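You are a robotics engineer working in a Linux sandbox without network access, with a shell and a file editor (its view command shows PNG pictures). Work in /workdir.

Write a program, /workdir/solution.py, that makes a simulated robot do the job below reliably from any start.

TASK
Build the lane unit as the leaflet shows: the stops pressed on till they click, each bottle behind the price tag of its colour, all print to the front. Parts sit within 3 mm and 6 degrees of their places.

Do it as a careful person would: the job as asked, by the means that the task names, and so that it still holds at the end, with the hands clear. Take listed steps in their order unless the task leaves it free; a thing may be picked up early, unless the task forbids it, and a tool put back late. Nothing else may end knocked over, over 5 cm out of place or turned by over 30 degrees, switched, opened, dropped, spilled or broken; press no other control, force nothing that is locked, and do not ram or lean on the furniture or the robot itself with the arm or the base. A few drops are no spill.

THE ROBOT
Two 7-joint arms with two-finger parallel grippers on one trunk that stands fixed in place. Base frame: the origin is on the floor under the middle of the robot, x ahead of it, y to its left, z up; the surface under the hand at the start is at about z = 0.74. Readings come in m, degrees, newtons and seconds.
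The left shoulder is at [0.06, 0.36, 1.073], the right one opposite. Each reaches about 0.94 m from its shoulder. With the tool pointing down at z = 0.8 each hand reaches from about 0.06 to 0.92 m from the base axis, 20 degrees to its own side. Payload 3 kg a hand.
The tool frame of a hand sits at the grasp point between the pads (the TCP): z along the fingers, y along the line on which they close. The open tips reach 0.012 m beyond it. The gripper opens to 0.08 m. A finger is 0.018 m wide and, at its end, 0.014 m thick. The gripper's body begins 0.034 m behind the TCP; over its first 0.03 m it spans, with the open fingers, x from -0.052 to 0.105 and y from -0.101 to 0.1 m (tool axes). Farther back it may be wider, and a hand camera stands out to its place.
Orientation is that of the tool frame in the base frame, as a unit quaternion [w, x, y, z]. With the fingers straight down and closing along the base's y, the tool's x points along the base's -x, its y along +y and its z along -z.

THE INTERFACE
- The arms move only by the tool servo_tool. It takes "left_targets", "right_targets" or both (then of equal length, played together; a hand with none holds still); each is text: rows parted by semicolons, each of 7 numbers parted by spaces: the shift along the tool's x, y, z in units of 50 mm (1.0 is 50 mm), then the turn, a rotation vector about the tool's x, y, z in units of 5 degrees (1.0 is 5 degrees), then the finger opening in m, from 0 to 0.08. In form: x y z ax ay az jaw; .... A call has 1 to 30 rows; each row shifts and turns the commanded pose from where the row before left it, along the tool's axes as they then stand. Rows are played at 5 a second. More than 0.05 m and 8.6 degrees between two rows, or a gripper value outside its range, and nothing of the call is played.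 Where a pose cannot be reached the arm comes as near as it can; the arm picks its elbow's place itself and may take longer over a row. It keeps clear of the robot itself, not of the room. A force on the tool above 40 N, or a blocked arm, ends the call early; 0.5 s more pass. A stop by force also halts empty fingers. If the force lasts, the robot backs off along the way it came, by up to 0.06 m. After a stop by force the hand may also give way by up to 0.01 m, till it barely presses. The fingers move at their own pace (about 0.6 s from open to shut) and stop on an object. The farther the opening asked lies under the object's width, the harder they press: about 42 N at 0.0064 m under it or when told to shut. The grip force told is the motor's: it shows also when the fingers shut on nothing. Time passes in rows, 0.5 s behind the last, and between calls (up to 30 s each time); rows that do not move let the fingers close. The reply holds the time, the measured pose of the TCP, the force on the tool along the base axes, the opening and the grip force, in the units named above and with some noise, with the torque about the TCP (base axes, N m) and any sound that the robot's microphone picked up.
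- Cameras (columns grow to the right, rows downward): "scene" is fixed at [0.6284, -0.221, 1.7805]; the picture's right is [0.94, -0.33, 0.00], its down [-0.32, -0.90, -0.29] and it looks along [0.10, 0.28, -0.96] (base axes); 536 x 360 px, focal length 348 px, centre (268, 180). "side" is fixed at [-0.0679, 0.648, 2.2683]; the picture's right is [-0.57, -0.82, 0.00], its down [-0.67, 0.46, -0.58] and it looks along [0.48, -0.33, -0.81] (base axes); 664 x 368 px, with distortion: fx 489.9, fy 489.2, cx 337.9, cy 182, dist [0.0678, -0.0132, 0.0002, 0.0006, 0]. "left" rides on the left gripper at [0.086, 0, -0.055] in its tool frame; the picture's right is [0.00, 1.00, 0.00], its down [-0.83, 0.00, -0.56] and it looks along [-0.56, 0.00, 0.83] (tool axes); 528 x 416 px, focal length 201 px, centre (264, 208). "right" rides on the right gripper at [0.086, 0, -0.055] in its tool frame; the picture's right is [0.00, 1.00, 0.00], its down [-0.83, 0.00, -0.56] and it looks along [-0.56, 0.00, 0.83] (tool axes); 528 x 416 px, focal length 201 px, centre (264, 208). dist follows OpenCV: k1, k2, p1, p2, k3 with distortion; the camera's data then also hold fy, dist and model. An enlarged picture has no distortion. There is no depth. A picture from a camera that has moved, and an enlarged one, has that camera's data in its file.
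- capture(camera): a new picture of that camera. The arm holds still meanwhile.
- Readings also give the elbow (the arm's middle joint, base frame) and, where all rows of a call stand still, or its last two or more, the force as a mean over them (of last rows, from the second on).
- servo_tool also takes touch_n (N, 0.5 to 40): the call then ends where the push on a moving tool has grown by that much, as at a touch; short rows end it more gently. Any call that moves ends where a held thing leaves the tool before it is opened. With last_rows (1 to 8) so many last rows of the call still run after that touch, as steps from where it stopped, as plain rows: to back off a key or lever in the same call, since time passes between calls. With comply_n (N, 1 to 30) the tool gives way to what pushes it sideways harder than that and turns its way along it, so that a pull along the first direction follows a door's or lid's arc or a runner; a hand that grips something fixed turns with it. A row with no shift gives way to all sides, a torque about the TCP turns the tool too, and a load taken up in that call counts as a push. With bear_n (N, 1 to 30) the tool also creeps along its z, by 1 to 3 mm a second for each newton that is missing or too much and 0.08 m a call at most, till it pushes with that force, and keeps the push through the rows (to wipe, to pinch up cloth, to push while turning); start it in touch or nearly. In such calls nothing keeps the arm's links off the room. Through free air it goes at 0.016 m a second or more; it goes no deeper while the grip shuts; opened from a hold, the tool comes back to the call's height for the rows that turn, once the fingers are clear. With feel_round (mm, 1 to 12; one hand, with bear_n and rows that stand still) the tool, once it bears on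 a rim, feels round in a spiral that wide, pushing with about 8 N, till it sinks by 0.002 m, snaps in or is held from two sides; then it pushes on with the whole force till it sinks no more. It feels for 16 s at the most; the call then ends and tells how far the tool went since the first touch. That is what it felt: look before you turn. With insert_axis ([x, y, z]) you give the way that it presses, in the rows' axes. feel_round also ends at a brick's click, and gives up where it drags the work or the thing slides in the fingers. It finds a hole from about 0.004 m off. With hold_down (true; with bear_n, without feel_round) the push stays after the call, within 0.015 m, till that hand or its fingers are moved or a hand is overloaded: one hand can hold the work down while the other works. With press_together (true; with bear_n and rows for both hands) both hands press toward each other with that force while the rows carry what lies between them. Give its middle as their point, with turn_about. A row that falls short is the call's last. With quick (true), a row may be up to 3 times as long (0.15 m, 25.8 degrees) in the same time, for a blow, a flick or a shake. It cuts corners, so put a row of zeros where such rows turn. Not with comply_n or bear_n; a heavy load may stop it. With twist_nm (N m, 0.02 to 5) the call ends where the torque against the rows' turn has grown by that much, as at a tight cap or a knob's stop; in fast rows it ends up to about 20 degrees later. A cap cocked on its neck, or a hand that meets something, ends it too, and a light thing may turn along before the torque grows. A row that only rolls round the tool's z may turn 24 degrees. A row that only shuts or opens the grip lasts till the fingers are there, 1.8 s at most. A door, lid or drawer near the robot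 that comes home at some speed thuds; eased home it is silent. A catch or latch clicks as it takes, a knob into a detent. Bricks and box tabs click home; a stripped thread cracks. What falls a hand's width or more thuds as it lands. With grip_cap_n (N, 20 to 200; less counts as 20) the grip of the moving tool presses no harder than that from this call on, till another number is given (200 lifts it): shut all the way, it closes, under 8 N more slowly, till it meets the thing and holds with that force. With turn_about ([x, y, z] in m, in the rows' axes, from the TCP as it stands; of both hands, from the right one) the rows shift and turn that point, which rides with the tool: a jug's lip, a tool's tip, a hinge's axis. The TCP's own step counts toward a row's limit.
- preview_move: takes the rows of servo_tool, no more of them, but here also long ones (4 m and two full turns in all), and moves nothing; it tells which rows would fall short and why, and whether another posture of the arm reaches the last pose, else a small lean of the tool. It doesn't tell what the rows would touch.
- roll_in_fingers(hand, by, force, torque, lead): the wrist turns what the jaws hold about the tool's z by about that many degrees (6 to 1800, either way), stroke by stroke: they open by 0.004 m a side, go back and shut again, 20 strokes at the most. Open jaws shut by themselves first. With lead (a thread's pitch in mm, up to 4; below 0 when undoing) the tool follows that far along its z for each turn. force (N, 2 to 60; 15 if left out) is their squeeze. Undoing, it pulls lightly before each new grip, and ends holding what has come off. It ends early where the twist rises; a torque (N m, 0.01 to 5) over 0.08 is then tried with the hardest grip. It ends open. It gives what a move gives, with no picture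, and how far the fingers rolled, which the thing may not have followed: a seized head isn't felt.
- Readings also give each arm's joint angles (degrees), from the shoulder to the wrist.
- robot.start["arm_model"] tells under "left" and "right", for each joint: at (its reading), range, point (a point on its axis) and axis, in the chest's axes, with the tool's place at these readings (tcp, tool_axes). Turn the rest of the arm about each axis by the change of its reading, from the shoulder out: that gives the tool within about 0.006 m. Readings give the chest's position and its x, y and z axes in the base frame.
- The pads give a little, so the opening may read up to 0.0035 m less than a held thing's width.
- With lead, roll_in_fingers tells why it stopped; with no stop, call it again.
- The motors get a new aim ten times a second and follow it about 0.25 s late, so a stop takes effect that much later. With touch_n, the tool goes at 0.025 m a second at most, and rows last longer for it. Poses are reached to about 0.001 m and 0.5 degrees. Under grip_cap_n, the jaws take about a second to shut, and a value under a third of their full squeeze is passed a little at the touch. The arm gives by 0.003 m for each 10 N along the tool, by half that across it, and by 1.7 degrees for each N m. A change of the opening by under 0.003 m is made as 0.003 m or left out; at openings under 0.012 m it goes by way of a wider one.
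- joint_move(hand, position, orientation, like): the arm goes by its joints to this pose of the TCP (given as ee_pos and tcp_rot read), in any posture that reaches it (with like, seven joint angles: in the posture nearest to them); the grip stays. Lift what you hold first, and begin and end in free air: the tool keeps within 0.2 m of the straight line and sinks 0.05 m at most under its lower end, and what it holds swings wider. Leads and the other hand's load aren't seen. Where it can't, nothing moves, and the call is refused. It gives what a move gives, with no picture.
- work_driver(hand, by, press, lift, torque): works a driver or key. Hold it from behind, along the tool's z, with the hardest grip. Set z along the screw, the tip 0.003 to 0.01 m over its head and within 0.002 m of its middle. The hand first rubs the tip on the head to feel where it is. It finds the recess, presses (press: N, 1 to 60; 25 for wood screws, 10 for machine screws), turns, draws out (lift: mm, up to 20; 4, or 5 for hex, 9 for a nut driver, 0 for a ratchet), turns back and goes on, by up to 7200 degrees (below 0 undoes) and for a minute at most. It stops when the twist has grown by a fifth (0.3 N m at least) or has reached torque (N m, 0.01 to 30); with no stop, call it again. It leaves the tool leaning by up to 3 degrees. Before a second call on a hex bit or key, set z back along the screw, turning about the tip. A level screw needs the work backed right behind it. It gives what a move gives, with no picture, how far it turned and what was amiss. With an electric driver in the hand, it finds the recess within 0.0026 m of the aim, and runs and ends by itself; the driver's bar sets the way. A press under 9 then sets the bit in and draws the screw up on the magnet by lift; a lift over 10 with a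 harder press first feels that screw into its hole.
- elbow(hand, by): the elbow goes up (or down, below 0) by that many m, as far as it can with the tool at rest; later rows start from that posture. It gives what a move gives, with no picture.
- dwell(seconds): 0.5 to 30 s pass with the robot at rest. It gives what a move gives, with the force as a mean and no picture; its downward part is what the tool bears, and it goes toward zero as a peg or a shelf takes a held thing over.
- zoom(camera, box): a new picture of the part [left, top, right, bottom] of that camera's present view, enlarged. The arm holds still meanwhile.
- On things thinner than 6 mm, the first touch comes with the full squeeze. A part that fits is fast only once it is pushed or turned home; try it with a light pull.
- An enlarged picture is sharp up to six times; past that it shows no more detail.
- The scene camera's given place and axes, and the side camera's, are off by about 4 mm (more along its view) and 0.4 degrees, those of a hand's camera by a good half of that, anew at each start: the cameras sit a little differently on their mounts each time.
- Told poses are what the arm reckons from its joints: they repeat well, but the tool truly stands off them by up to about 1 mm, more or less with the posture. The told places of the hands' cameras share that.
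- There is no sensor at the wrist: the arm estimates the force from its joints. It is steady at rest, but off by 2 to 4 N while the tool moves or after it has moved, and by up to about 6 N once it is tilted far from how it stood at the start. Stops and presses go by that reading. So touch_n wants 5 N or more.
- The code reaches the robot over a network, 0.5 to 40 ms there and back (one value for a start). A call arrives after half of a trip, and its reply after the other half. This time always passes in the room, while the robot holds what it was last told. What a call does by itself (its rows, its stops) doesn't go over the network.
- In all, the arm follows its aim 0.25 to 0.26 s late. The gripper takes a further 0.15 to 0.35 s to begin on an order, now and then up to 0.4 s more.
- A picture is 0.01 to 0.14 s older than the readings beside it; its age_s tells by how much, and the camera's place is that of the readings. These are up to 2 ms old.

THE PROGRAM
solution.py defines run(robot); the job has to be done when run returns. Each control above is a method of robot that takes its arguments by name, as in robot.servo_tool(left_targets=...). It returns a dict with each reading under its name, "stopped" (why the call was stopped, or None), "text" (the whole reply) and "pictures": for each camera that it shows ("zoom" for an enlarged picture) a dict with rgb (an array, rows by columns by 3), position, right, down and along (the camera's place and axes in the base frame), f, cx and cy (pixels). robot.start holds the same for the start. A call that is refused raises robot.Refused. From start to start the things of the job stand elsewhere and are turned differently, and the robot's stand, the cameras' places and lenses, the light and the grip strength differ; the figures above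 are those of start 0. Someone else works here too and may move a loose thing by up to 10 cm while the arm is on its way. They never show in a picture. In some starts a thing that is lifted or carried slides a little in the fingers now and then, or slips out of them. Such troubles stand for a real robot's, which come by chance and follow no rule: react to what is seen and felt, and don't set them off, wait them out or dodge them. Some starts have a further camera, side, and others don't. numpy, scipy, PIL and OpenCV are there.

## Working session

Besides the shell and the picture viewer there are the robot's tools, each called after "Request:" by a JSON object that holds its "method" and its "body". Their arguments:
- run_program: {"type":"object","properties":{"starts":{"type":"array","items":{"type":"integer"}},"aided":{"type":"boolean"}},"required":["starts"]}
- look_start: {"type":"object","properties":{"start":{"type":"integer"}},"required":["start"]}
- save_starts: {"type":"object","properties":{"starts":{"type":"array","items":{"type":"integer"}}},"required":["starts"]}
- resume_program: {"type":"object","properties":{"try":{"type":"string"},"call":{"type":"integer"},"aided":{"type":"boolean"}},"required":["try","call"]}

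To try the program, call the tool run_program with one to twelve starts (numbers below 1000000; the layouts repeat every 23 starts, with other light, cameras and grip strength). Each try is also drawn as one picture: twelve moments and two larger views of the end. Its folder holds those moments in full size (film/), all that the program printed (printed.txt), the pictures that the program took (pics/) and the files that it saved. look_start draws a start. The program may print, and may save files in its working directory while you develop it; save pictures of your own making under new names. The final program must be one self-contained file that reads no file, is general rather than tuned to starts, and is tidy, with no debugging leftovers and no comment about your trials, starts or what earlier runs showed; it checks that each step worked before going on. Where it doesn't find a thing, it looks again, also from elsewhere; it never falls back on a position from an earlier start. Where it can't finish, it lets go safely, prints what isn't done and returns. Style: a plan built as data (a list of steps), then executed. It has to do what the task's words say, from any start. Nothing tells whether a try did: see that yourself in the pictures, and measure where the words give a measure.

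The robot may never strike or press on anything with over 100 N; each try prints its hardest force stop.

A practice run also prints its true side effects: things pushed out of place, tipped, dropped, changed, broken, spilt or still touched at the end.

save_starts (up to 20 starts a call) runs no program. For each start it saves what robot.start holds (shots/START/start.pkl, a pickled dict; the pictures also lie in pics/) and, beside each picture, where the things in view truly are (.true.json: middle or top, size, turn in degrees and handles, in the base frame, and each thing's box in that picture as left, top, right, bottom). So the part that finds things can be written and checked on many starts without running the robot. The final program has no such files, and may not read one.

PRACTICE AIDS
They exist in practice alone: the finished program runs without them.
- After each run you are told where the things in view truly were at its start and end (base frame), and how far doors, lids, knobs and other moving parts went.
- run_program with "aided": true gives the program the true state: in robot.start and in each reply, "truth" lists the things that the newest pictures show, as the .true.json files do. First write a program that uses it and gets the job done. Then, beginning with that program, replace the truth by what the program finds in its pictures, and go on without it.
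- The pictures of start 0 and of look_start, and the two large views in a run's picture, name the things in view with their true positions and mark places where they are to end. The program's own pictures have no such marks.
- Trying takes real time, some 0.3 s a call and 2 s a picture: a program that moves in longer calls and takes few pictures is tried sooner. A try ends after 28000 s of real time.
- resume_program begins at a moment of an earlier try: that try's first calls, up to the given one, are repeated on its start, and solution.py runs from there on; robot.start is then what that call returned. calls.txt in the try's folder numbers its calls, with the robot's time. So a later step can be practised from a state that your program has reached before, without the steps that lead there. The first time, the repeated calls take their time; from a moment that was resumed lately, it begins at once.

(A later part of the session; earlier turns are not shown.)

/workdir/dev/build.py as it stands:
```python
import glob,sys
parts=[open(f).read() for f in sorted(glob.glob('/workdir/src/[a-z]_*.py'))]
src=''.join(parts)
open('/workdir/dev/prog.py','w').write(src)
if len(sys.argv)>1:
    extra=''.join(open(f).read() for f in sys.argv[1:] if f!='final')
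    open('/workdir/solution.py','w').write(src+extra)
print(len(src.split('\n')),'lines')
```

Request:
{"method": "run_program", "body": {"starts": [40,41,42,43,44,45,46,47,48,49,50,51]}}

```text
start 40: the program ran to its end; ended at 967 s after 748 calls; force stops 0; side effects: none; picture: runs/026_start40/film.png
truly, at the start (base frame, m): lane divider middle [0.665, 0.437, 0.77], turned -90.0 degrees; lane divider middle [0.665, 0.392, 0.77], turned -90.0 degrees; lane divider middle [0.665, 0.347, 0.77], turned -90.0 degrees; lane divider middle [0.665, 0.302, 0.77], turned -90.0 degrees; front fence middle [0.802, 0.38, 0.764], turned -90.0 degrees; back board middle [0.868, 0.38, 0.821], turned -90.0 degrees; price tag middle [0.745, -0.26, 0.763], turned -90.0 degrees; small shampoo bottle middle [0.923, -0.149, 0.791], turned -60.0 degrees; price tag middle [0.745, -0.11, 0.763], turned -90.0 degrees; small conditioner bottle middle [0.848, -0.307, 0.791], turned -78.0 degrees; price tag middle [0.745, -0.185, 0.763], turned -90.0 degrees; small conditioner bottle middle [0.816, -0.134, 0.791], turned 18.0 degrees; lane stop middle [0.587, 0.008, 0.77], turned -107.0 degrees; lane stop middle [0.679, -0.07, 0.77], turned -126.0 degrees; lane stop middle [0.619, -0.206, 0.77], turned -91.0 degrees; lane unit base middle [0.765, 0.1, 0.755], turned -90.0 degrees
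truly, at the end (base frame, m): lane divider middle [0.777, 0.015, 0.778], turned -90.0 degrees; lane divider middle [0.777, 0.127, 0.778], turned -90.0 degrees; lane divider middle [0.777, 0.183, 0.778], turned -90.0 degrees; lane divider middle [0.777, 0.071, 0.778], turned -90.0 degrees; front fence middle [0.723, 0.1, 0.772], turned -90.0 degrees; back board middle [0.832, 0.099, 0.829], turned -90.0 degrees; price tag middle [0.697, 0.155, 0.771], turned -90.0 degrees; small shampoo bottle middle [0.743, 0.155, 0.805], turned -90.0 degrees; price tag middle [0.697, 0.1, 0.771], turned -91.0 degrees; small conditioner bottle middle [0.742, 0.101, 0.805], turned -90.0 degrees; price tag middle [0.697, 0.044, 0.771], turned -90.0 degrees; small conditioner bottle middle [0.742, 0.044, 0.805], turned -92.0 degrees; lane stop middle [0.773, 0.099, 0.784], turned -90.0 degrees; lane stop middle [0.773, 0.043, 0.784], turned -90.0 degrees; lane stop middle [0.773, 0.155, 0.784], turned -90.0 degrees
left stop: the part slipped out of the fingers
right divider: the part slipped out of the fingers
green tag: the part does not sit in its place
The lane unit is built.

start 41: the program ran to its end; ended at 1367 s after 973 calls; force stops 0; side effects: none; picture: runs/026_start41/film.png
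truly, at the start (base frame, m): lane divider middle [0.665, 0.437, 0.77], turned -90.0 degrees; lane divider middle [0.665, 0.392, 0.77], turned -90.0 degrees; lane divider middle [0.665, 0.347, 0.77], turned -90.0 degrees; lane divider middle [0.665, 0.302, 0.77], turned -90.0 degrees; front fence middle [0.802, 0.38, 0.764], turned -90.0 degrees; back board middle [0.868, 0.38, 0.821], turned -90.0 degrees; price tag middle [0.745, -0.26, 0.763], turned -90.0 degrees; small shampoo bottle middle [0.812, -0.171, 0.791], turned -80.0 degrees; price tag middle [0.745, -0.11, 0.763], turned -90.0 degrees; small conditioner bottle middle [0.838, -0.291, 0.791], turned 5.0 degrees; price tag middle [0.745, -0.185, 0.763], turned -90.0 degrees; small conditioner bottle middle [0.828, -0.081, 0.791], turned -95.0 degrees; lane stop middle [0.684, -0.06, 0.77], turned -78.0 degrees; lane stop middle [0.694, -0.197, 0.77], turned -93.0 degrees; lane stop middle [0.616, -0.264, 0.755], turned -70.0 degrees; lane unit base middle [0.765, 0.1, 0.755], turned -90.0 degrees
truly, at the end (base frame, m): lane divider middle [0.776, 0.014, 0.778], turned -89.0 degrees; lane divider middle [0.775, 0.126, 0.778], turned -89.0 degrees; lane divider middle [0.774, 0.181, 0.778], turned -89.0 degrees; lane divider middle [0.776, 0.07, 0.778], turned -89.0 degrees; front fence middle [0.802, 0.38, 0.764], turned -90.0 degrees; back board middle [0.868, 0.38, 0.821], turned -90.0 degrees; price tag middle [0.694, 0.153, 0.771], turned -89.0 degrees; small shampoo bottle middle [0.812, -0.171, 0.791], turned -80.0 degrees; price tag middle [0.695, 0.096, 0.771], turned -90.0 degrees; small conditioner bottle middle [0.838, -0.291, 0.791], turned 5.0 degrees; price tag middle [0.696,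 0.04, 0.771], turned -89.0 degrees; small conditioner bottle middle [0.828, -0.081, 0.791], turned -95.0 degrees; lane stop middle [0.77, 0.154, 0.784], turned -89.0 degrees; lane stop middle [0.771, 0.042, 0.784], turned -90.0 degrees; lane stop middle [0.771, 0.098, 0.784], turned -89.0 degrees
front fence: the part cannot be brought to its place
front fence: the part cannot be brought to its place
front fence: the part cannot be brought to its place
front fence: the part cannot be brought to its place
front fence: the part cannot be brought to its place
front fence: the part cannot be brought to its place
front fence: the part cannot be brought to its place
front fence: the part cannot be brought to its place
Not done: front fence, green bottle, yellow bottle, orange bottle, back board.

start 42: the program ran to its end; ended at 741 s after 577 calls; force stops 0; side effects: none; picture: runs/026_start42/film.png
truly, at the start (base frame, m): lane divider middle [0.665, 0.437, 0.77], turned -90.0 degrees; lane divider middle [0.665, 0.392, 0.77], turned -90.0 degrees; lane divider middle [0.665, 0.347, 0.77], turned -90.0 degrees; lane divider middle [0.665, 0.302, 0.77], turned -90.0 degrees; front fence middle [0.802, 0.38, 0.764], turned -90.0 degrees; back board middle [0.868, 0.38, 0.821], turned -90.0 degrees; price tag middle [0.745, -0.26, 0.763], turned -90.0 degrees; small shampoo bottle middle [0.951, -0.171, 0.791], turned -96.0 degrees; price tag middle [0.745, -0.11, 0.763], turned -90.0 degrees; small conditioner bottle middle [0.828, -0.304, 0.791], turned -148.0 degrees; price tag middle [0.745, -0.185, 0.763], turned -90.0 degrees; small conditioner bottle middle [0.886, -0.137, 0.791], turned -66.0 degrees; lane stop middle [0.601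, -0.009, 0.77], turned -74.0 degrees; lane stop middle [0.663, -0.157, 0.77], turned -104.0 degrees; lane stop middle [0.618, -0.28, 0.755], turned -35.0 degrees
truly, at the end (base frame, m): lane divider middle [0.778, 0.016, 0.778], turned -90.0 degrees; lane divider middle [0.778, 0.127, 0.778], turned -90.0 degrees; lane divider middle [0.778, 0.183, 0.778], turned -90.0 degrees; lane divider middle [0.777, 0.071, 0.778], turned -90.0 degrees; front fence middle [0.723, 0.1, 0.772], turned -90.0 degrees; back board middle [0.832, 0.099, 0.829], turned -90.0 degrees; price tag middle [0.698, 0.155, 0.771], turned -90.0 degrees; small shampoo bottle middle [0.744, 0.155, 0.805], turned -91.0 degrees; price tag middle [0.698, 0.099, 0.771], turned -90.0 degrees; small conditioner bottle middle [0.744, 0.1, 0.805], turned -91.0 degrees; price tag middle [0.698, 0.043, 0.771], turned -90.0 degrees; small conditioner bottle middle [0.744, 0.043, 0.805], turned -90.0 degrees; lane stop middle [0.773, 0.155, 0.784], turned -90.0 degrees; lane stop middle [0.773, 0.043, 0.784], turned -91.0 degrees; lane stop middle [0.773, 0.099, 0.784], turned -90.0 degrees
The lane unit is built.

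start 43: the program ran to its end; ended at 781 s after 611 calls; force stops 0; side effects: none; picture: runs/026_start43/film.png
truly, at the start (base frame, m): lane divider middle [0.665, 0.437, 0.77], turned -90.0 degrees; lane divider middle [0.665, 0.392, 0.77], turned -90.0 degrees; lane divider middle [0.665, 0.347, 0.77], turned -90.0 degrees; lane divider middle [0.665, 0.302, 0.77], turned -90.0 degrees; front fence middle [0.802, 0.38, 0.764], turned -90.0 degrees; back board middle [0.868, 0.38, 0.821], turned -90.0 degrees; price tag middle [0.745, -0.26, 0.763], turned -90.0 degrees; small shampoo bottle middle [0.806, -0.191, 0.791], turned -82.0 degrees; price tag middle [0.745, -0.11, 0.763], turned -90.0 degrees; small conditioner bottle middle [0.849, -0.291, 0.791], turned -48.0 degrees; price tag middle [0.745, -0.185, 0.763], turned -90.0 degrees; small conditioner bottle middle [0.809, -0.111, 0.791], turned -90.0 degrees; lane stop middle [0.616, 0.016, 0.755], turned -124.0 degrees; lane stop middle [0.649, -0.166, 0.77], turned -116.0 degrees; lane stop middle [0.685, -0.309, 0.77], turned -83.0 degrees; lane unit base middle [0.765, 0.1, 0.755], turned -90.0 degrees
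truly, at the end (base frame, m): lane divider middle [0.778, 0.016, 0.778], turned -90.0 degrees; lane divider middle [0.778, 0.128, 0.778], turned -90.0 degrees; lane divider middle [0.778, 0.184, 0.778], turned -90.0 degrees; lane divider middle [0.778, 0.072, 0.778], turned -90.0 degrees; front fence middle [0.724, 0.1, 0.772], turned -90.0 degrees; back board middle [0.832, 0.1, 0.829], turned -90.0 degrees; price tag middle [0.698, 0.155, 0.771], turned -90.0 degrees; small shampoo bottle middle [0.744, 0.155, 0.805], turned -90.0 degrees; price tag middle [0.698, 0.1, 0.771], turned -90.0 degrees; small conditioner bottle middle [0.744, 0.1, 0.805], turned -90.0 degrees; price tag middle [0.698, 0.044, 0.771], turned -90.0 degrees; small conditioner bottle middle [0.744, 0.045, 0.805], turned -91.0 degrees; lane stop middle [0.774, 0.156, 0.784], turned -89.0 degrees; lane stop middle [0.774, 0.044, 0.784], turned -90.0 degrees; lane stop middle [0.774, 0.1, 0.784], turned -90.0 degrees
back board: the part does not sit in its place
The lane unit is built.

start 44: the program ran to its end; ended at 793 s after 591 calls; force stops 0; side effects: none; picture: runs/026_start44/film.png
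truly, at the start (base frame, m): lane divider middle [0.665, 0.388, 0.77], turned -90.0 degrees; lane divider middle [0.665, 0.343, 0.77], turned -90.0 degrees; lane divider middle [0.665, 0.297, 0.77], turned -90.0 degrees; lane divider middle [0.665, 0.252, 0.77], turned -90.0 degrees; front fence middle [0.802, 0.33, 0.764], turned -90.0 degrees; back board middle [0.868, 0.33, 0.821], turned -90.0 degrees; price tag middle [0.745, -0.31, 0.763], turned -90.0 degrees; small shampoo bottle middle [0.844, -0.248, 0.791], turned -79.0 degrees; price tag middle [0.745, -0.16, 0.763], turned -90.0 degrees; small conditioner bottle middle [0.906, -0.261, 0.791], turned 161.0 degrees; price tag middle [0.745, -0.235, 0.763], turned -90.0 degrees; small conditioner bottle middle [0.824, -0.145, 0.791], turned 70.0 degrees; lane stop middle [0.658, -0.171, 0.77], turned -61.0 degrees; lane stop middle [0.675, -0.242, 0.77], turned -133.0 degrees; lane stop middle [0.606, -0.236, 0.77], turned -50.0 degrees; lane unit base middle [0.765, 0.05, 0.755], turned -90.0 degrees
truly, at the end (base frame, m): lane divider middle [0.779, 0.078, 0.778], turned -90.0 degrees; lane divider middle [0.779, 0.134, 0.778], turned -90.0 degrees; lane divider middle [0.778, -0.034, 0.778], turned -90.0 degrees; lane divider middle [0.778, 0.022, 0.778], turned -90.0 degrees; front fence middle [0.725, 0.051, 0.772], turned -91.0 degrees; back board middle [0.831, 0.05, 0.829], turned -90.0 degrees; price tag middle [0.699, 0.106, 0.771], turned -90.0 degrees; small shampoo bottle middle [0.744, 0.106, 0.805], turned -90.0 degrees; price tag middle [0.699, 0.051, 0.771], turned -91.0 degrees; small conditioner bottle middle [0.744, 0.049, 0.805], turned -89.0 degrees; price tag middle [0.698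, -0.005, 0.771], turned -90.0 degrees; small conditioner bottle middle [0.744, -0.005, 0.805], turned -92.0 degrees; lane stop middle [0.775, 0.106, 0.784], turned -90.0 degrees; lane stop middle [0.774, 0.05, 0.784], turned -90.0 degrees; lane stop middle [0.774, -0.006, 0.784], turned -92.0 degrees
middle left divider: the part does not sit in its place
yellow bottle: the part does not sit in its place
The lane unit is built.

start 45: the program ran to its end; ended at 705 s after 548 calls; force stops 0; side effects: none; picture: runs/026_start45/film.png
truly, at the start (base frame, m): lane divider middle [0.665, 0.388, 0.77], turned -90.0 degrees; lane divider middle [0.665, 0.343, 0.77], turned -90.0 degrees; lane divider middle [0.665, 0.297, 0.77], turned -90.0 degrees; lane divider middle [0.665, 0.252, 0.77], turned -90.0 degrees; front fence middle [0.802, 0.33, 0.764], turned -90.0 degrees; back board middle [0.868, 0.33, 0.821], turned -90.0 degrees; price tag middle [0.745, -0.31, 0.763], turned -90.0 degrees; small shampoo bottle middle [0.811, -0.232, 0.791], turned -32.0 degrees; price tag middle [0.745, -0.16, 0.763], turned -90.0 degrees; small conditioner bottle middle [0.817, -0.312, 0.791], turned -86.0 degrees; price tag middle [0.745, -0.235, 0.763], turned -90.0 degrees; small conditioner bottle middle [0.797, -0.125, 0.791], turned -52.0 degrees; lane stop middle [0.636, -0.126, 0.77], turned -80.0 degrees; lane stop middle [0.624, -0.208, 0.77], turned -119.0 degrees; lane stop middle [0.677, -0.27, 0.77], turned -73.0 degrees; lane unit base middle [0.765, 0.05, 0.755], turned -90.0 degrees
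truly, at the end (base frame, m): lane divider middle [0.776, 0.077, 0.778], turned -89.0 degrees; lane divider middle [0.775, 0.133, 0.778], turned -89.0 degrees; lane divider middle [0.778, -0.035, 0.778], turned -89.0 degrees; lane divider middle [0.777, 0.021, 0.778], turned -89.0 degrees; front fence middle [0.722, 0.048, 0.772], turned -89.0 degrees; back board middle [0.83, 0.05, 0.829], turned -89.0 degrees; price tag middle [0.695, 0.103, 0.771], turned -90.0 degrees; small shampoo bottle middle [0.741, 0.105, 0.805], turned -89.0 degrees; price tag middle [0.697, 0.048, 0.771], turned -89.0 degrees; small conditioner bottle middle [0.742, 0.049, 0.805], turned -90.0 degrees; price tag middle [0.698, -0.008, 0.771], turned -89.0 degrees; small conditioner bottle middle [0.745, -0.007, 0.805], turned -89.0 degrees; lane stop middle [0.771, 0.105, 0.784], turned -89.0 degrees; lane stop middle [0.772, 0.049, 0.784], turned -89.0 degrees; lane stop middle [0.773, -0.007, 0.784], turned -89.0 degrees
The lane unit is built.

start 46: the program ran to its end; ended at 673 s after 510 calls; force stops 0; side effects: none; picture: runs/026_start46/film.png
truly, at the start (base frame, m): lane divider middle [0.665, 0.437, 0.77], turned -90.0 degrees; lane divider middle [0.665, 0.392, 0.77], turned -90.0 degrees; lane divider middle [0.665, 0.347, 0.77], turned -90.0 degrees; lane divider middle [0.665, 0.302, 0.77], turned -90.0 degrees; front fence middle [0.802, 0.38, 0.764], turned -90.0 degrees; back board middle [0.868, 0.38, 0.821], turned -90.0 degrees; price tag middle [0.745, -0.26, 0.763], turned -90.0 degrees; small shampoo bottle middle [0.838, -0.194, 0.791], turned -56.0 degrees; price tag middle [0.745, -0.11, 0.763], turned -90.0 degrees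; small conditioner bottle middle [0.943, -0.192, 0.791], turned -132.0 degrees; price tag middle [0.745, -0.185, 0.763], turned -90.0 degrees; small conditioner bottle middle [0.819, -0.08, 0.791], turned -99.0 degrees; lane stop middle [0.644, -0.044, 0.77], turned -66.0 degrees; lane stop middle [0.682, -0.169, 0.77], turned -70.0 degrees; lane stop middle [0.632, -0.292, 0.77], turned -66.0 degrees; lane unit base middle [0.765, 0.1, 0.755], turned -90.0 degrees
truly, at the end (base frame, m): lane divider middle [0.777, 0.015, 0.778], turned -89.0 degrees; lane divider middle [0.775, 0.127, 0.778], turned -89.0 degrees; lane divider middle [0.774, 0.183, 0.778], turned -89.0 degrees; lane divider middle [0.776, 0.071, 0.778], turned -89.0 degrees; front fence middle [0.722, 0.099, 0.772], turned -89.0 degrees; back board middle [0.83, 0.101, 0.829], turned -89.0 degrees; price tag middle [0.695, 0.153, 0.771], turned -89.0 degrees; small shampoo bottle middle [0.741, 0.155, 0.805], turned -90.0 degrees; price tag middle [0.696, 0.097, 0.771], turned -89.0 degrees; small conditioner bottle middle [0.741, 0.1, 0.805], turned -89.0 degrees; price tag middle [0.697, 0.042, 0.771], turned -89.0 degrees; small conditioner bottle middle [0.743, 0.044, 0.805], turned -90.0 degrees; lane stop middle [0.77, 0.155, 0.784], turned -88.0 degrees; lane stop middle [0.773, 0.043, 0.784], turned -90.0 degrees; lane stop middle [0.771, 0.099, 0.784], turned -89.0 degrees
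The lane unit is built.

start 47: the program ran to its end; ended at 711 s after 535 calls; force stops 0; side effects: none; picture: runs/026_start47/film.png
truly, at the start (base frame, m): lane divider middle [0.665, 0.337, 0.77], turned -90.0 degrees; lane divider middle [0.665, 0.292, 0.77], turned -90.0 degrees; lane divider middle [0.665, 0.247, 0.77], turned -90.0 degrees; lane divider middle [0.665, 0.202, 0.77], turned -90.0 degrees; front fence middle [0.802, 0.28, 0.764], turned -90.0 degrees; back board middle [0.868, 0.28, 0.821], turned -90.0 degrees; price tag middle [0.745, -0.36, 0.763], turned -90.0 degrees; small shampoo bottle middle [0.801, -0.178, 0.791], turned -71.0 degrees; price tag middle [0.745, -0.21, 0.763], turned -90.0 degrees; small conditioner bottle middle [0.836, -0.321, 0.791], turned -87.0 degrees; price tag middle [0.745, -0.285, 0.763], turned -90.0 degrees; small conditioner bottle middle [0.855, -0.253, 0.791], turned -101.0 degrees; lane stop middle [0.638, -0.158, 0.755], turned -119.0 degrees; lane stop middle [0.628, -0.285, 0.77], turned -67.0 degrees; lane stop middle [0.592, -0.345, 0.77], turned -46.0 degrees; lane unit base middle [0.765, 0.0, 0.755], turned -90.0 degrees
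truly, at the end (base frame, m): lane divider middle [0.778, 0.083, 0.778], turned -90.0 degrees; lane divider middle [0.778, -0.084, 0.778], turned -90.0 degrees; lane divider middle [0.778, 0.028, 0.778], turned -90.0 degrees; lane divider middle [0.778, -0.028, 0.778], turned -90.0 degrees; front fence middle [0.724, -0.001, 0.772], turned -90.0 degrees; back board middle [0.832, 0.0, 0.829], turned -90.0 degrees; price tag middle [0.698, 0.056, 0.771], turned -90.0 degrees; small shampoo bottle middle [0.745, 0.055, 0.805], turned -90.0 degrees; price tag middle [0.698, 0.0, 0.771], turned -90.0 degrees; small conditioner bottle middle [0.743, -0.002, 0.805], turned -91.0 degrees; price tag middle [0.698, -0.057, 0.771], turned -90.0 degrees; small conditioner bottle middle [0.743, -0.057, 0.805], turned -91.0 degrees; lane stop middle [0.774, 0.056, 0.784], turned -90.0 degrees; lane stop middle [0.774, -0.056, 0.784], turned -91.0 degrees; lane stop middle [0.774, 0.0, 0.784], turned -90.0 degrees
orange tag: the part slipped out of the fingers
The lane unit is built.

start 48: the program ran to its end; ended at 776 s after 596 calls; force stops 0; side effects: none; picture: runs/026_start48/film.png
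truly, at the start (base frame, m): lane divider middle [0.665, 0.388, 0.77], turned -90.0 degrees; lane divider middle [0.665, 0.343, 0.77], turned -90.0 degrees; lane divider middle [0.665, 0.297, 0.77], turned -90.0 degrees; lane divider middle [0.665, 0.252, 0.77], turned -90.0 degrees; front fence middle [0.802, 0.33, 0.764], turned -90.0 degrees; back board middle [0.868, 0.33, 0.821], turned -90.0 degrees; price tag middle [0.745, -0.31, 0.763], turned -90.0 degrees; small shampoo bottle middle [0.894, -0.175, 0.791], turned -86.0 degrees; price tag middle [0.745, -0.16, 0.763], turned -90.0 degrees; small conditioner bottle middle [0.826, -0.326, 0.791], turned -136.0 degrees; price tag middle [0.745, -0.235, 0.763], turned -90.0 degrees; small conditioner bottle middle [0.815, -0.13, 0.791], turned -109.0 degrees; lane stop middle [0.687, -0.192, 0.77], turned -63.0 degrees; lane stop middle [0.615, -0.128, 0.755], turned 150.0 degrees; lane stop middle [0.633, -0.311, 0.77], turned -73.0 degrees; lane unit base middle [0.765, 0.05, 0.755], turned -90.0 degrees
truly, at the end (base frame, m): lane divider middle [0.778, 0.134, 0.778], turned -90.0 degrees; lane divider middle [0.778, -0.034, 0.778], turned -90.0 degrees; lane divider middle [0.778, 0.078, 0.778], turned -90.0 degrees; lane divider middle [0.778, 0.022, 0.778], turned -90.0 degrees; front fence middle [0.724, 0.05, 0.772], turned -90.0 degrees; back board middle [0.832, 0.049, 0.829], turned -90.0 degrees; price tag middle [0.698, 0.106, 0.771], turned -90.0 degrees; small shampoo bottle middle [0.743, 0.106, 0.805], turned -90.0 degrees; price tag middle [0.698, 0.05, 0.771], turned -90.0 degrees; small conditioner bottle middle [0.745, 0.051, 0.805], turned -91.0 degrees; price tag middle [0.698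, -0.006, 0.771], turned -90.0 degrees; small conditioner bottle middle [0.744, -0.007, 0.805], turned -91.0 degrees; lane stop middle [0.773, 0.106, 0.784], turned -90.0 degrees; lane stop middle [0.773, -0.006, 0.784], turned -91.0 degrees; lane stop middle [0.773, 0.05, 0.784], turned -90.0 degrees
right stop: the part slipped out of the fingers
The lane unit is built.

start 49: the program ran to its end; ended at 688 s after 531 calls; force stops 0; side effects: none; picture: runs/026_start49/film.png
truly, at the start (base frame, m): lane divider middle [0.665, 0.438, 0.77], turned -90.0 degrees; lane divider middle [0.665, 0.393, 0.77], turned -90.0 degrees; lane divider middle [0.665, 0.347, 0.77], turned -90.0 degrees; lane divider middle [0.665, 0.302, 0.77], turned -90.0 degrees; front fence middle [0.802, 0.38, 0.764], turned -90.0 degrees; back board middle [0.868, 0.38, 0.821], turned -90.0 degrees; price tag middle [0.745, -0.26, 0.763], turned -90.0 degrees; small shampoo bottle middle [0.871, -0.19, 0.791], turned -72.0 degrees; price tag middle [0.745, -0.11, 0.763], turned -90.0 degrees; small conditioner bottle middle [0.843, -0.3, 0.791], turned -110.0 degrees; price tag middle [0.745, -0.185, 0.763], turned -90.0 degrees; small conditioner bottle middle [0.824, -0.082, 0.791], turned 0.0 degrees; lane stop middle [0.644, -0.012, 0.77], turned -81.0 degrees; lane stop middle [0.577, -0.103, 0.77], turned -99.0 degrees; lane stop middle [0.621, -0.296, 0.77], turned -86.0 degrees; lane unit base middle [0.765, 0.1, 0.755], turned -90.0 degrees
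truly, at the end (base frame, m): lane divider middle [0.775, 0.015, 0.778], turned -91.0 degrees; lane divider middle [0.777, 0.127, 0.778], turned -91.0 degrees; lane divider middle [0.777, 0.183, 0.778], turned -91.0 degrees; lane divider middle [0.776, 0.071, 0.778], turned -91.0 degrees; front fence middle [0.723, 0.1, 0.772], turned -91.0 degrees; back board middle [0.829, 0.098, 0.829], turned -91.0 degrees; price tag middle [0.698, 0.155, 0.771], turned -91.0 degrees; small shampoo bottle middle [0.743, 0.156, 0.805], turned -91.0 degrees; price tag middle [0.697, 0.1, 0.771], turned -91.0 degrees; small conditioner bottle middle [0.743, 0.099, 0.805], turned -91.0 degrees; price tag middle [0.696, 0.044, 0.771], turned -91.0 degrees; small conditioner bottle middle [0.742, 0.043, 0.805], turned -91.0 degrees; lane stop middle [0.773, 0.155, 0.784], turned -91.0 degrees; lane stop middle [0.772, 0.043, 0.784], turned -91.0 degrees; lane stop middle [0.772, 0.099, 0.784], turned -92.0 degrees
The lane unit is built.

start 50: the program ran to its end; ended at 717 s after 555 calls; force stops 0; side effects: none; picture: runs/026_start50/film.png
truly, at the start (base frame, m): lane divider middle [0.665, 0.337, 0.77], turned -90.0 degrees; lane divider middle [0.665, 0.292, 0.77], turned -90.0 degrees; lane divider middle [0.665, 0.247, 0.77], turned -90.0 degrees; lane divider middle [0.665, 0.202, 0.77], turned -90.0 degrees; front fence middle [0.802, 0.28, 0.764], turned -90.0 degrees; back board middle [0.868, 0.28, 0.821], turned -90.0 degrees; price tag middle [0.745, -0.36, 0.763], turned -90.0 degrees; small shampoo bottle middle [0.95, -0.259, 0.791], turned -66.0 degrees; price tag middle [0.745, -0.21, 0.763], turned -90.0 degrees; small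 conditioner bottle middle [0.812, -0.379, 0.791], turned -74.0 degrees; price tag middle [0.745, -0.285, 0.763], turned -90.0 degrees; small conditioner bottle middle [0.808, -0.16, 0.791], turned -46.0 degrees; lane stop middle [0.633, -0.2, 0.77], turned -101.0 degrees; lane stop middle [0.634, -0.289, 0.755], turned -125.0 degrees; lane stop middle [0.655, -0.388, 0.77], turned -38.0 degrees; lane unit base middle [0.765, 0.0, 0.755], turned -90.0 degrees
truly, at the end (base frame, m): lane divider middle [0.778, 0.084, 0.778], turned -90.0 degrees; lane divider middle [0.778, -0.084, 0.778], turned -90.0 degrees; lane divider middle [0.778, 0.028, 0.778], turned -90.0 degrees; lane divider middle [0.778, -0.028, 0.778], turned -90.0 degrees; front fence middle [0.724, 0.0, 0.772], turned -90.0 degrees; back board middle [0.832, 0.0, 0.829], turned -90.0 degrees; price tag middle [0.698, 0.056, 0.771], turned -90.0 degrees; small shampoo bottle middle [0.743, 0.055, 0.805], turned -90.0 degrees; price tag middle [0.698, 0.0, 0.771], turned -90.0 degrees; small conditioner bottle middle [0.743, 0.002, 0.805], turned -92.0 degrees; price tag middle [0.698, -0.056, 0.771], turned -90.0 degrees; small conditioner bottle middle [0.745, -0.055, 0.805], turned -90.0 degrees; lane stop middle [0.774, -0.056, 0.784], turned -90.0 degrees; lane stop middle [0.774, 0.056, 0.784], turned -90.0 degrees; lane stop middle [0.774, 0.0, 0.784], turned -90.0 degrees
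orange tag: the part slipped out of the fingers
The lane unit is built.

start 51: the program ran to its end; ended at 756 s after 565 calls; force stops 0; side effects: none; picture: runs/026_start51/film.png
truly, at the start (base frame, m): lane divider middle [0.665, 0.387, 0.77], turned -90.0 degrees; lane divider middle [0.665, 0.342, 0.77], turned -90.0 degrees; lane divider middle [0.665, 0.297, 0.77], turned -90.0 degrees; lane divider middle [0.665, 0.252, 0.77], turned -90.0 degrees; front fence middle [0.802, 0.33, 0.764], turned -90.0 degrees; back board middle [0.868, 0.33, 0.821], turned -90.0 degrees; price tag middle [0.745, -0.31, 0.763], turned -90.0 degrees; small shampoo bottle middle [0.797, -0.238, 0.791], turned -72.0 degrees; price tag middle [0.745, -0.16, 0.763], turned -90.0 degrees; small conditioner bottle middle [0.867, -0.284, 0.791], turned -126.0 degrees; price tag middle [0.745, -0.235, 0.763], turned -90.0 degrees; small conditioner bottle middle [0.823, -0.147, 0.791], turned -55.0 degrees; lane stop middle [0.615, -0.031, 0.755], turned -95.0 degrees; lane stop middle [0.635, -0.192, 0.755], turned 154.0 degrees; lane stop middle [0.583, -0.273, 0.77], turned -77.0 degrees; lane unit base middle [0.765, 0.05, 0.755], turned -90.0 degrees
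truly, at the end (base frame, m): lane divider middle [0.778, 0.078, 0.778], turned -90.0 degrees; lane divider middle [0.778, 0.134, 0.778], turned -90.0 degrees; lane divider middle [0.778, -0.035, 0.778], turned -90.0 degrees; lane divider middle [0.778, 0.021, 0.778], turned -90.0 degrees; front fence middle [0.723, 0.049, 0.772], turned -90.0 degrees; back board middle [0.832, 0.049, 0.829], turned -90.0 degrees; price tag middle [0.698, 0.106, 0.771], turned -90.0 degrees; small shampoo bottle middle [0.744, 0.105, 0.805], turned -90.0 degrees; price tag middle [0.698, 0.05, 0.771], turned -90.0 degrees; small conditioner bottle middle [0.744, 0.05, 0.805], turned -91.0 degrees; price tag middle [0.698, -0.006, 0.771], turned -90.0 degrees; small conditioner bottle middle [0.744, -0.006, 0.805], turned -91.0 degrees; lane stop middle [0.774, 0.106, 0.784], turned -90.0 degrees; lane stop middle [0.774, 0.05, 0.784], turned -90.0 degrees; lane stop middle [0.774, -0.006, 0.784], turned -91.0 degrees
middle stop: the fingers do not get hold of the part
The lane unit is built.
```

View /workdir/runs/026_start41/film.png

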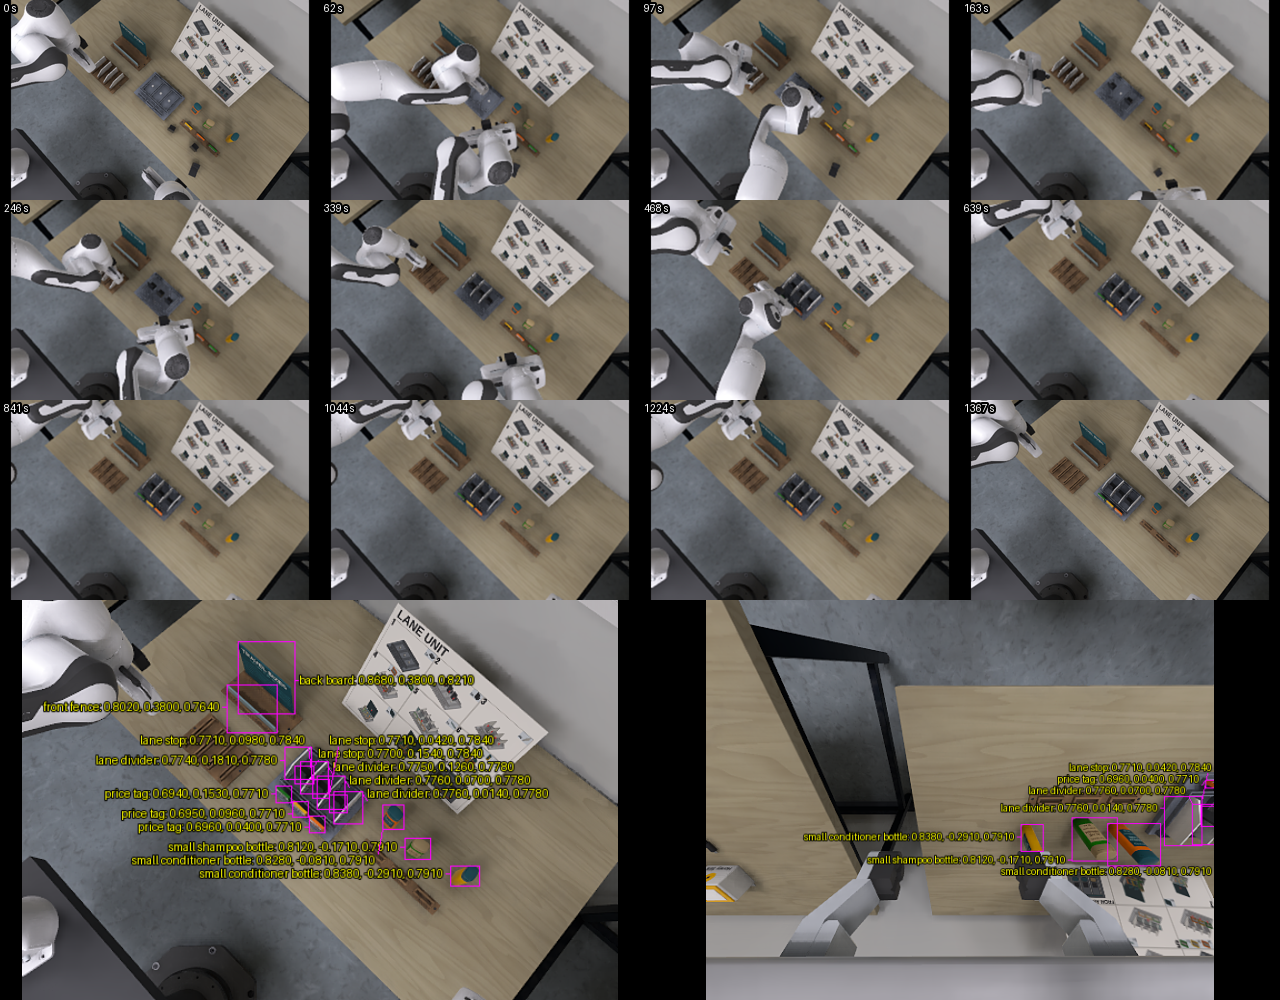

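```bash
cd /workdir; ls runs/026_start41 | head; ls runs/026_start41/pics | wc -l; sed -n '385,470p' runs/026_start41/calls.txt | cut -c1-150; cat /tmp/fuzz.txt | cut -c1-150 | head -40
```

```text
calls.txt
film
film.png
pics
printed.txt
solution.py
304
385 548.1 s zoom
386 548.1 s zoom
387 549.9 s servo_tool
388 550.8 s servo_tool
389 552.3 s servo_tool
390 553.5 s servo_tool
391 555.2 s servo_tool
392 555.2 s zoom
393 555.3 s zoom
394 558.6 s preview_move
395 561.9 s servo_tool
396 562.0 s preview_move
397 565.0 s servo_tool
398 565.0 s capture
399 565.1 s preview_move
400 566.6 s servo_tool
401 568.8 s preview_move
402 568.9 s preview_move
403 569.0 s preview_move
404 569.2 s preview_move
405 575.9 s servo_tool
406 575.9 s capture
407 578.2 s preview_move
408 578.4 s preview_move
409 578.5 s preview_move
410 578.6 s preview_move
411 585.2 s servo_tool
412 585.2 s capture
413 585.4 s preview_move
414 586.7 s servo_tool
415 589.2 s preview_move
416 589.3 s preview_move
417 589.4 s preview_move
418 589.6 s preview_move
419 596.1 s servo_tool
420 596.1 s capture
421 596.3 s preview_move
422 597.6 s servo_tool
423 599.8 s preview_move
424 599.9 s preview_move
425 600.0 s preview_move
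426 600.1 s preview_move
427 606.7 s servo_tool
428 606.7 s capture
429 606.9 s preview_move
430 608.2 s servo_tool
431 610.6 s preview_move
432 610.7 s preview_move
433 610.8 s preview_move
434 611.0 s preview_move
435 617.7 s servo_tool
436 617.7 s capture
437 619.8 s preview_move
438 619.9 s preview_move
439 620.0 s preview_move
440 620.1 s preview_move
441 626.7 s servo_tool
442 626.7 s capture
443 626.9 s preview_move
444 628.2 s servo_tool
445 630.4 s preview_move
446 630.5 s preview_move
447 630.6 s preview_move
448 630.8 s preview_move
449 637.3 s servo_tool
450 637.3 s capture
451 637.5 s preview_move
452 638.8 s servo_tool
453 641.0 s preview_move
454 641.1 s preview_move
455 641.2 s preview_move
456 641.3 s preview_move
457 647.9 s servo_tool
458 647.9 s capture
459 648.0 s preview_move
460 649.4 s servo_tool
461 651.4 s preview_move
462 651.5 s preview_move
463 651.6 s preview_move
464 651.8 s preview_move
465 658.4 s servo_tool
466 658.5 s capture
467 660.7 s preview_move
468 660.9 s preview_move
469 661.0 s preview_move
470 661.1 s preview_move
bottle 65 of 66 max time 40
     161 bottle at(153 -106 51) up(-0.00 0.00 1.00) rest r928 NONE
divider 73 of 75 max time 114
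     24 divider at(-72 228 23) up(0.00 -0.76 0.65) odd r647 l17D(-30 0)>l23D(-30 0)>l23D(30 0)>l23D(-30 0)>l27D(30 0)>l23D(-30 0)>l28D(30 0)>l23D(-30 
     275 divider at(32 -99 23) up(-0.38 0.92 -0.11) odd r800 l61D(23 -19)>NONE
fence 28 of 28 max time 16
stop 60 of 60 max time 52
tag 71 of 71 max time 66
```

```bash
cd /workdir && python3 dev/build.py dev/hooks.py; diff <(cut -c1-400 /tmp/plans_before.txt | sed 's/ [0-9]*s$//') <(sed 's/ [0-9]*s$//' /tmp/plans_after.txt) | cut -c1-200 | head -20
```

```text
2026 lines
1,8c1,21
< == 0 100.0 st:l3 st:r12 st:r6 di:l4 di:l2 di:l1 di:l0 ta:r14 ta:r3 ta:r21 fe:l61>l10 bo:r16 bo:r38 bo:r15 bo:l51
< == 1 0.0 st:r40>r5 st:r3 st:r3 di:l32 di:l7 di:l3 di:l2 ta:r4 ta:r1 ta:r31>r3 fe:l55>l10 bo:r4 bo:r2 bo:r12 bo:l58
< == 2 50.0 st:r11 st:r44>l8 st:r3 di:l10 di:l3 di:l2 di:l1 ta:r7 ta:r1 ta:r16 fe:l60>l10 bo:r10 bo:r1 bo:r7 bo:l53
< == 4 0.0 st:r5 st:r38>r3 st:r3 di:l24 di:l7 di:l3 di:l2 ta:r4 ta:r1 ta:r3 fe:l55>l10 bo:r23 bo:r0 bo:r13 bo:l57
< == 6 -50.0 st:r39>r3 st:r3 st:r3 di:r10 di:l19 di:l7 di:l3 ta:r1 ta:r1 ta:r3 fe:l54>r10 bo:r24 bo:r0 bo:r46 bo:l74
< == 9 -50.0 st:r1 st:r37>r3 st:r3 di:r10 di:l19 di:l7 di:l3 ta:r1 ta:r1 ta:r21 fe:l54>r10 bo:r9 bo:r21 bo:r23 bo:l75
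< == 12 0.0 st:r5 st:r3 st:r37>r3 di:l21 di:l7 di:l3 di:l2 ta:r4 ta:r1 ta:r28>r2 fe:l55>l10 bo:r4 bo:r12 bo:r30>r2 bo:l57
< == 17 100.0 st:l0 st:l5 st:r6 di:l4 di:l2 di:l1 di:l0 ta:r14 ta:r3 ta:r32>l5 fe:l61>l10 bo:r24 bo:r3 bo:r32>l6 bo:l53
---
> == 0 100.0 st:l3 st:r18 st:r8 di:l5 di:l2 di:l1 di:l0 ta:r16 ta:r3 ta:r22 fe:l60>l11 bo:r17 bo:r38 bo:r16 bo:l52
> == 1 0.0 st:r42>l5 st:r4 st:r3 di:l32 di:l11 di:l4 di:l2 ta:r4 ta:r1 ta:r32>r2 fe:l54>l10 bo:r4 bo:r2 bo:r12 bo:l59
> == 2 50.0 st:r17 st:r45>l8 st:r4 di:l13 di:l4 di:l2 di:l1 ta:r7 ta:r1 ta:r17 fe:l59>l10 bo:r10 bo:r1 bo:r7 bo:l53
> == 3 100.0 st:l1 st:l7 st:r9 di:l5 di:l2 di:l1 di:l0 ta:r16 ta:r3 ta:r16 fe:l60>l11 bo:r17 bo:r3 bo:l28 bo:l52
> == 4 0.0 st:r7 st:r41>r4 st:r4 di:r28 di:l10 di:l4 di:l2 ta:r4 ta:r1 ta:r3 fe:l54>l10 bo:r24 bo:r0 bo:r13 bo:l57
> == 5 50.0 st:r37>l0 st:r49>l10 st:r4 di:l12 di:l5 di:l2 di:l1 ta:r7 ta:r8 ta:r32>r6 fe:l59>l10 bo:r9 bo:r3 bo:r36 bo:l55
> == 6 -50.0 st:r41>r3 st:r3 st:r3 di:r11 di:r20 di:l9 di:l4 ta:r1 ta:r1 ta:r3 fe:l55>r9 bo:r29 bo:r0 bo:r49 bo:l74
> == 7 50.0 st:l7 st:r8 st:r41>r4 di:l12 di:l4 di:l2 di:l1 ta:r7 ta:r1 ta:r6 fe:l59>l10 bo:r9 bo:r12 bo:r45 bo:l53
> == 8 0.0 st:r6 st:r4 st:r4 di:r22 di:l11 di:l4 di:l2 ta:r4 ta:r2 ta:r18 fe:l54>l10 bo:r6 bo:r32 bo:r34 bo:l58
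> == 9 -50.0 st:r2 st:r39>r3 st:r3 di:r11 di:r20 di:l9 di:l4 ta:r1 ta:r1 ta:r20 fe:l55>r9 bo:r10 bo:r29 bo:r23 bo:l75
```

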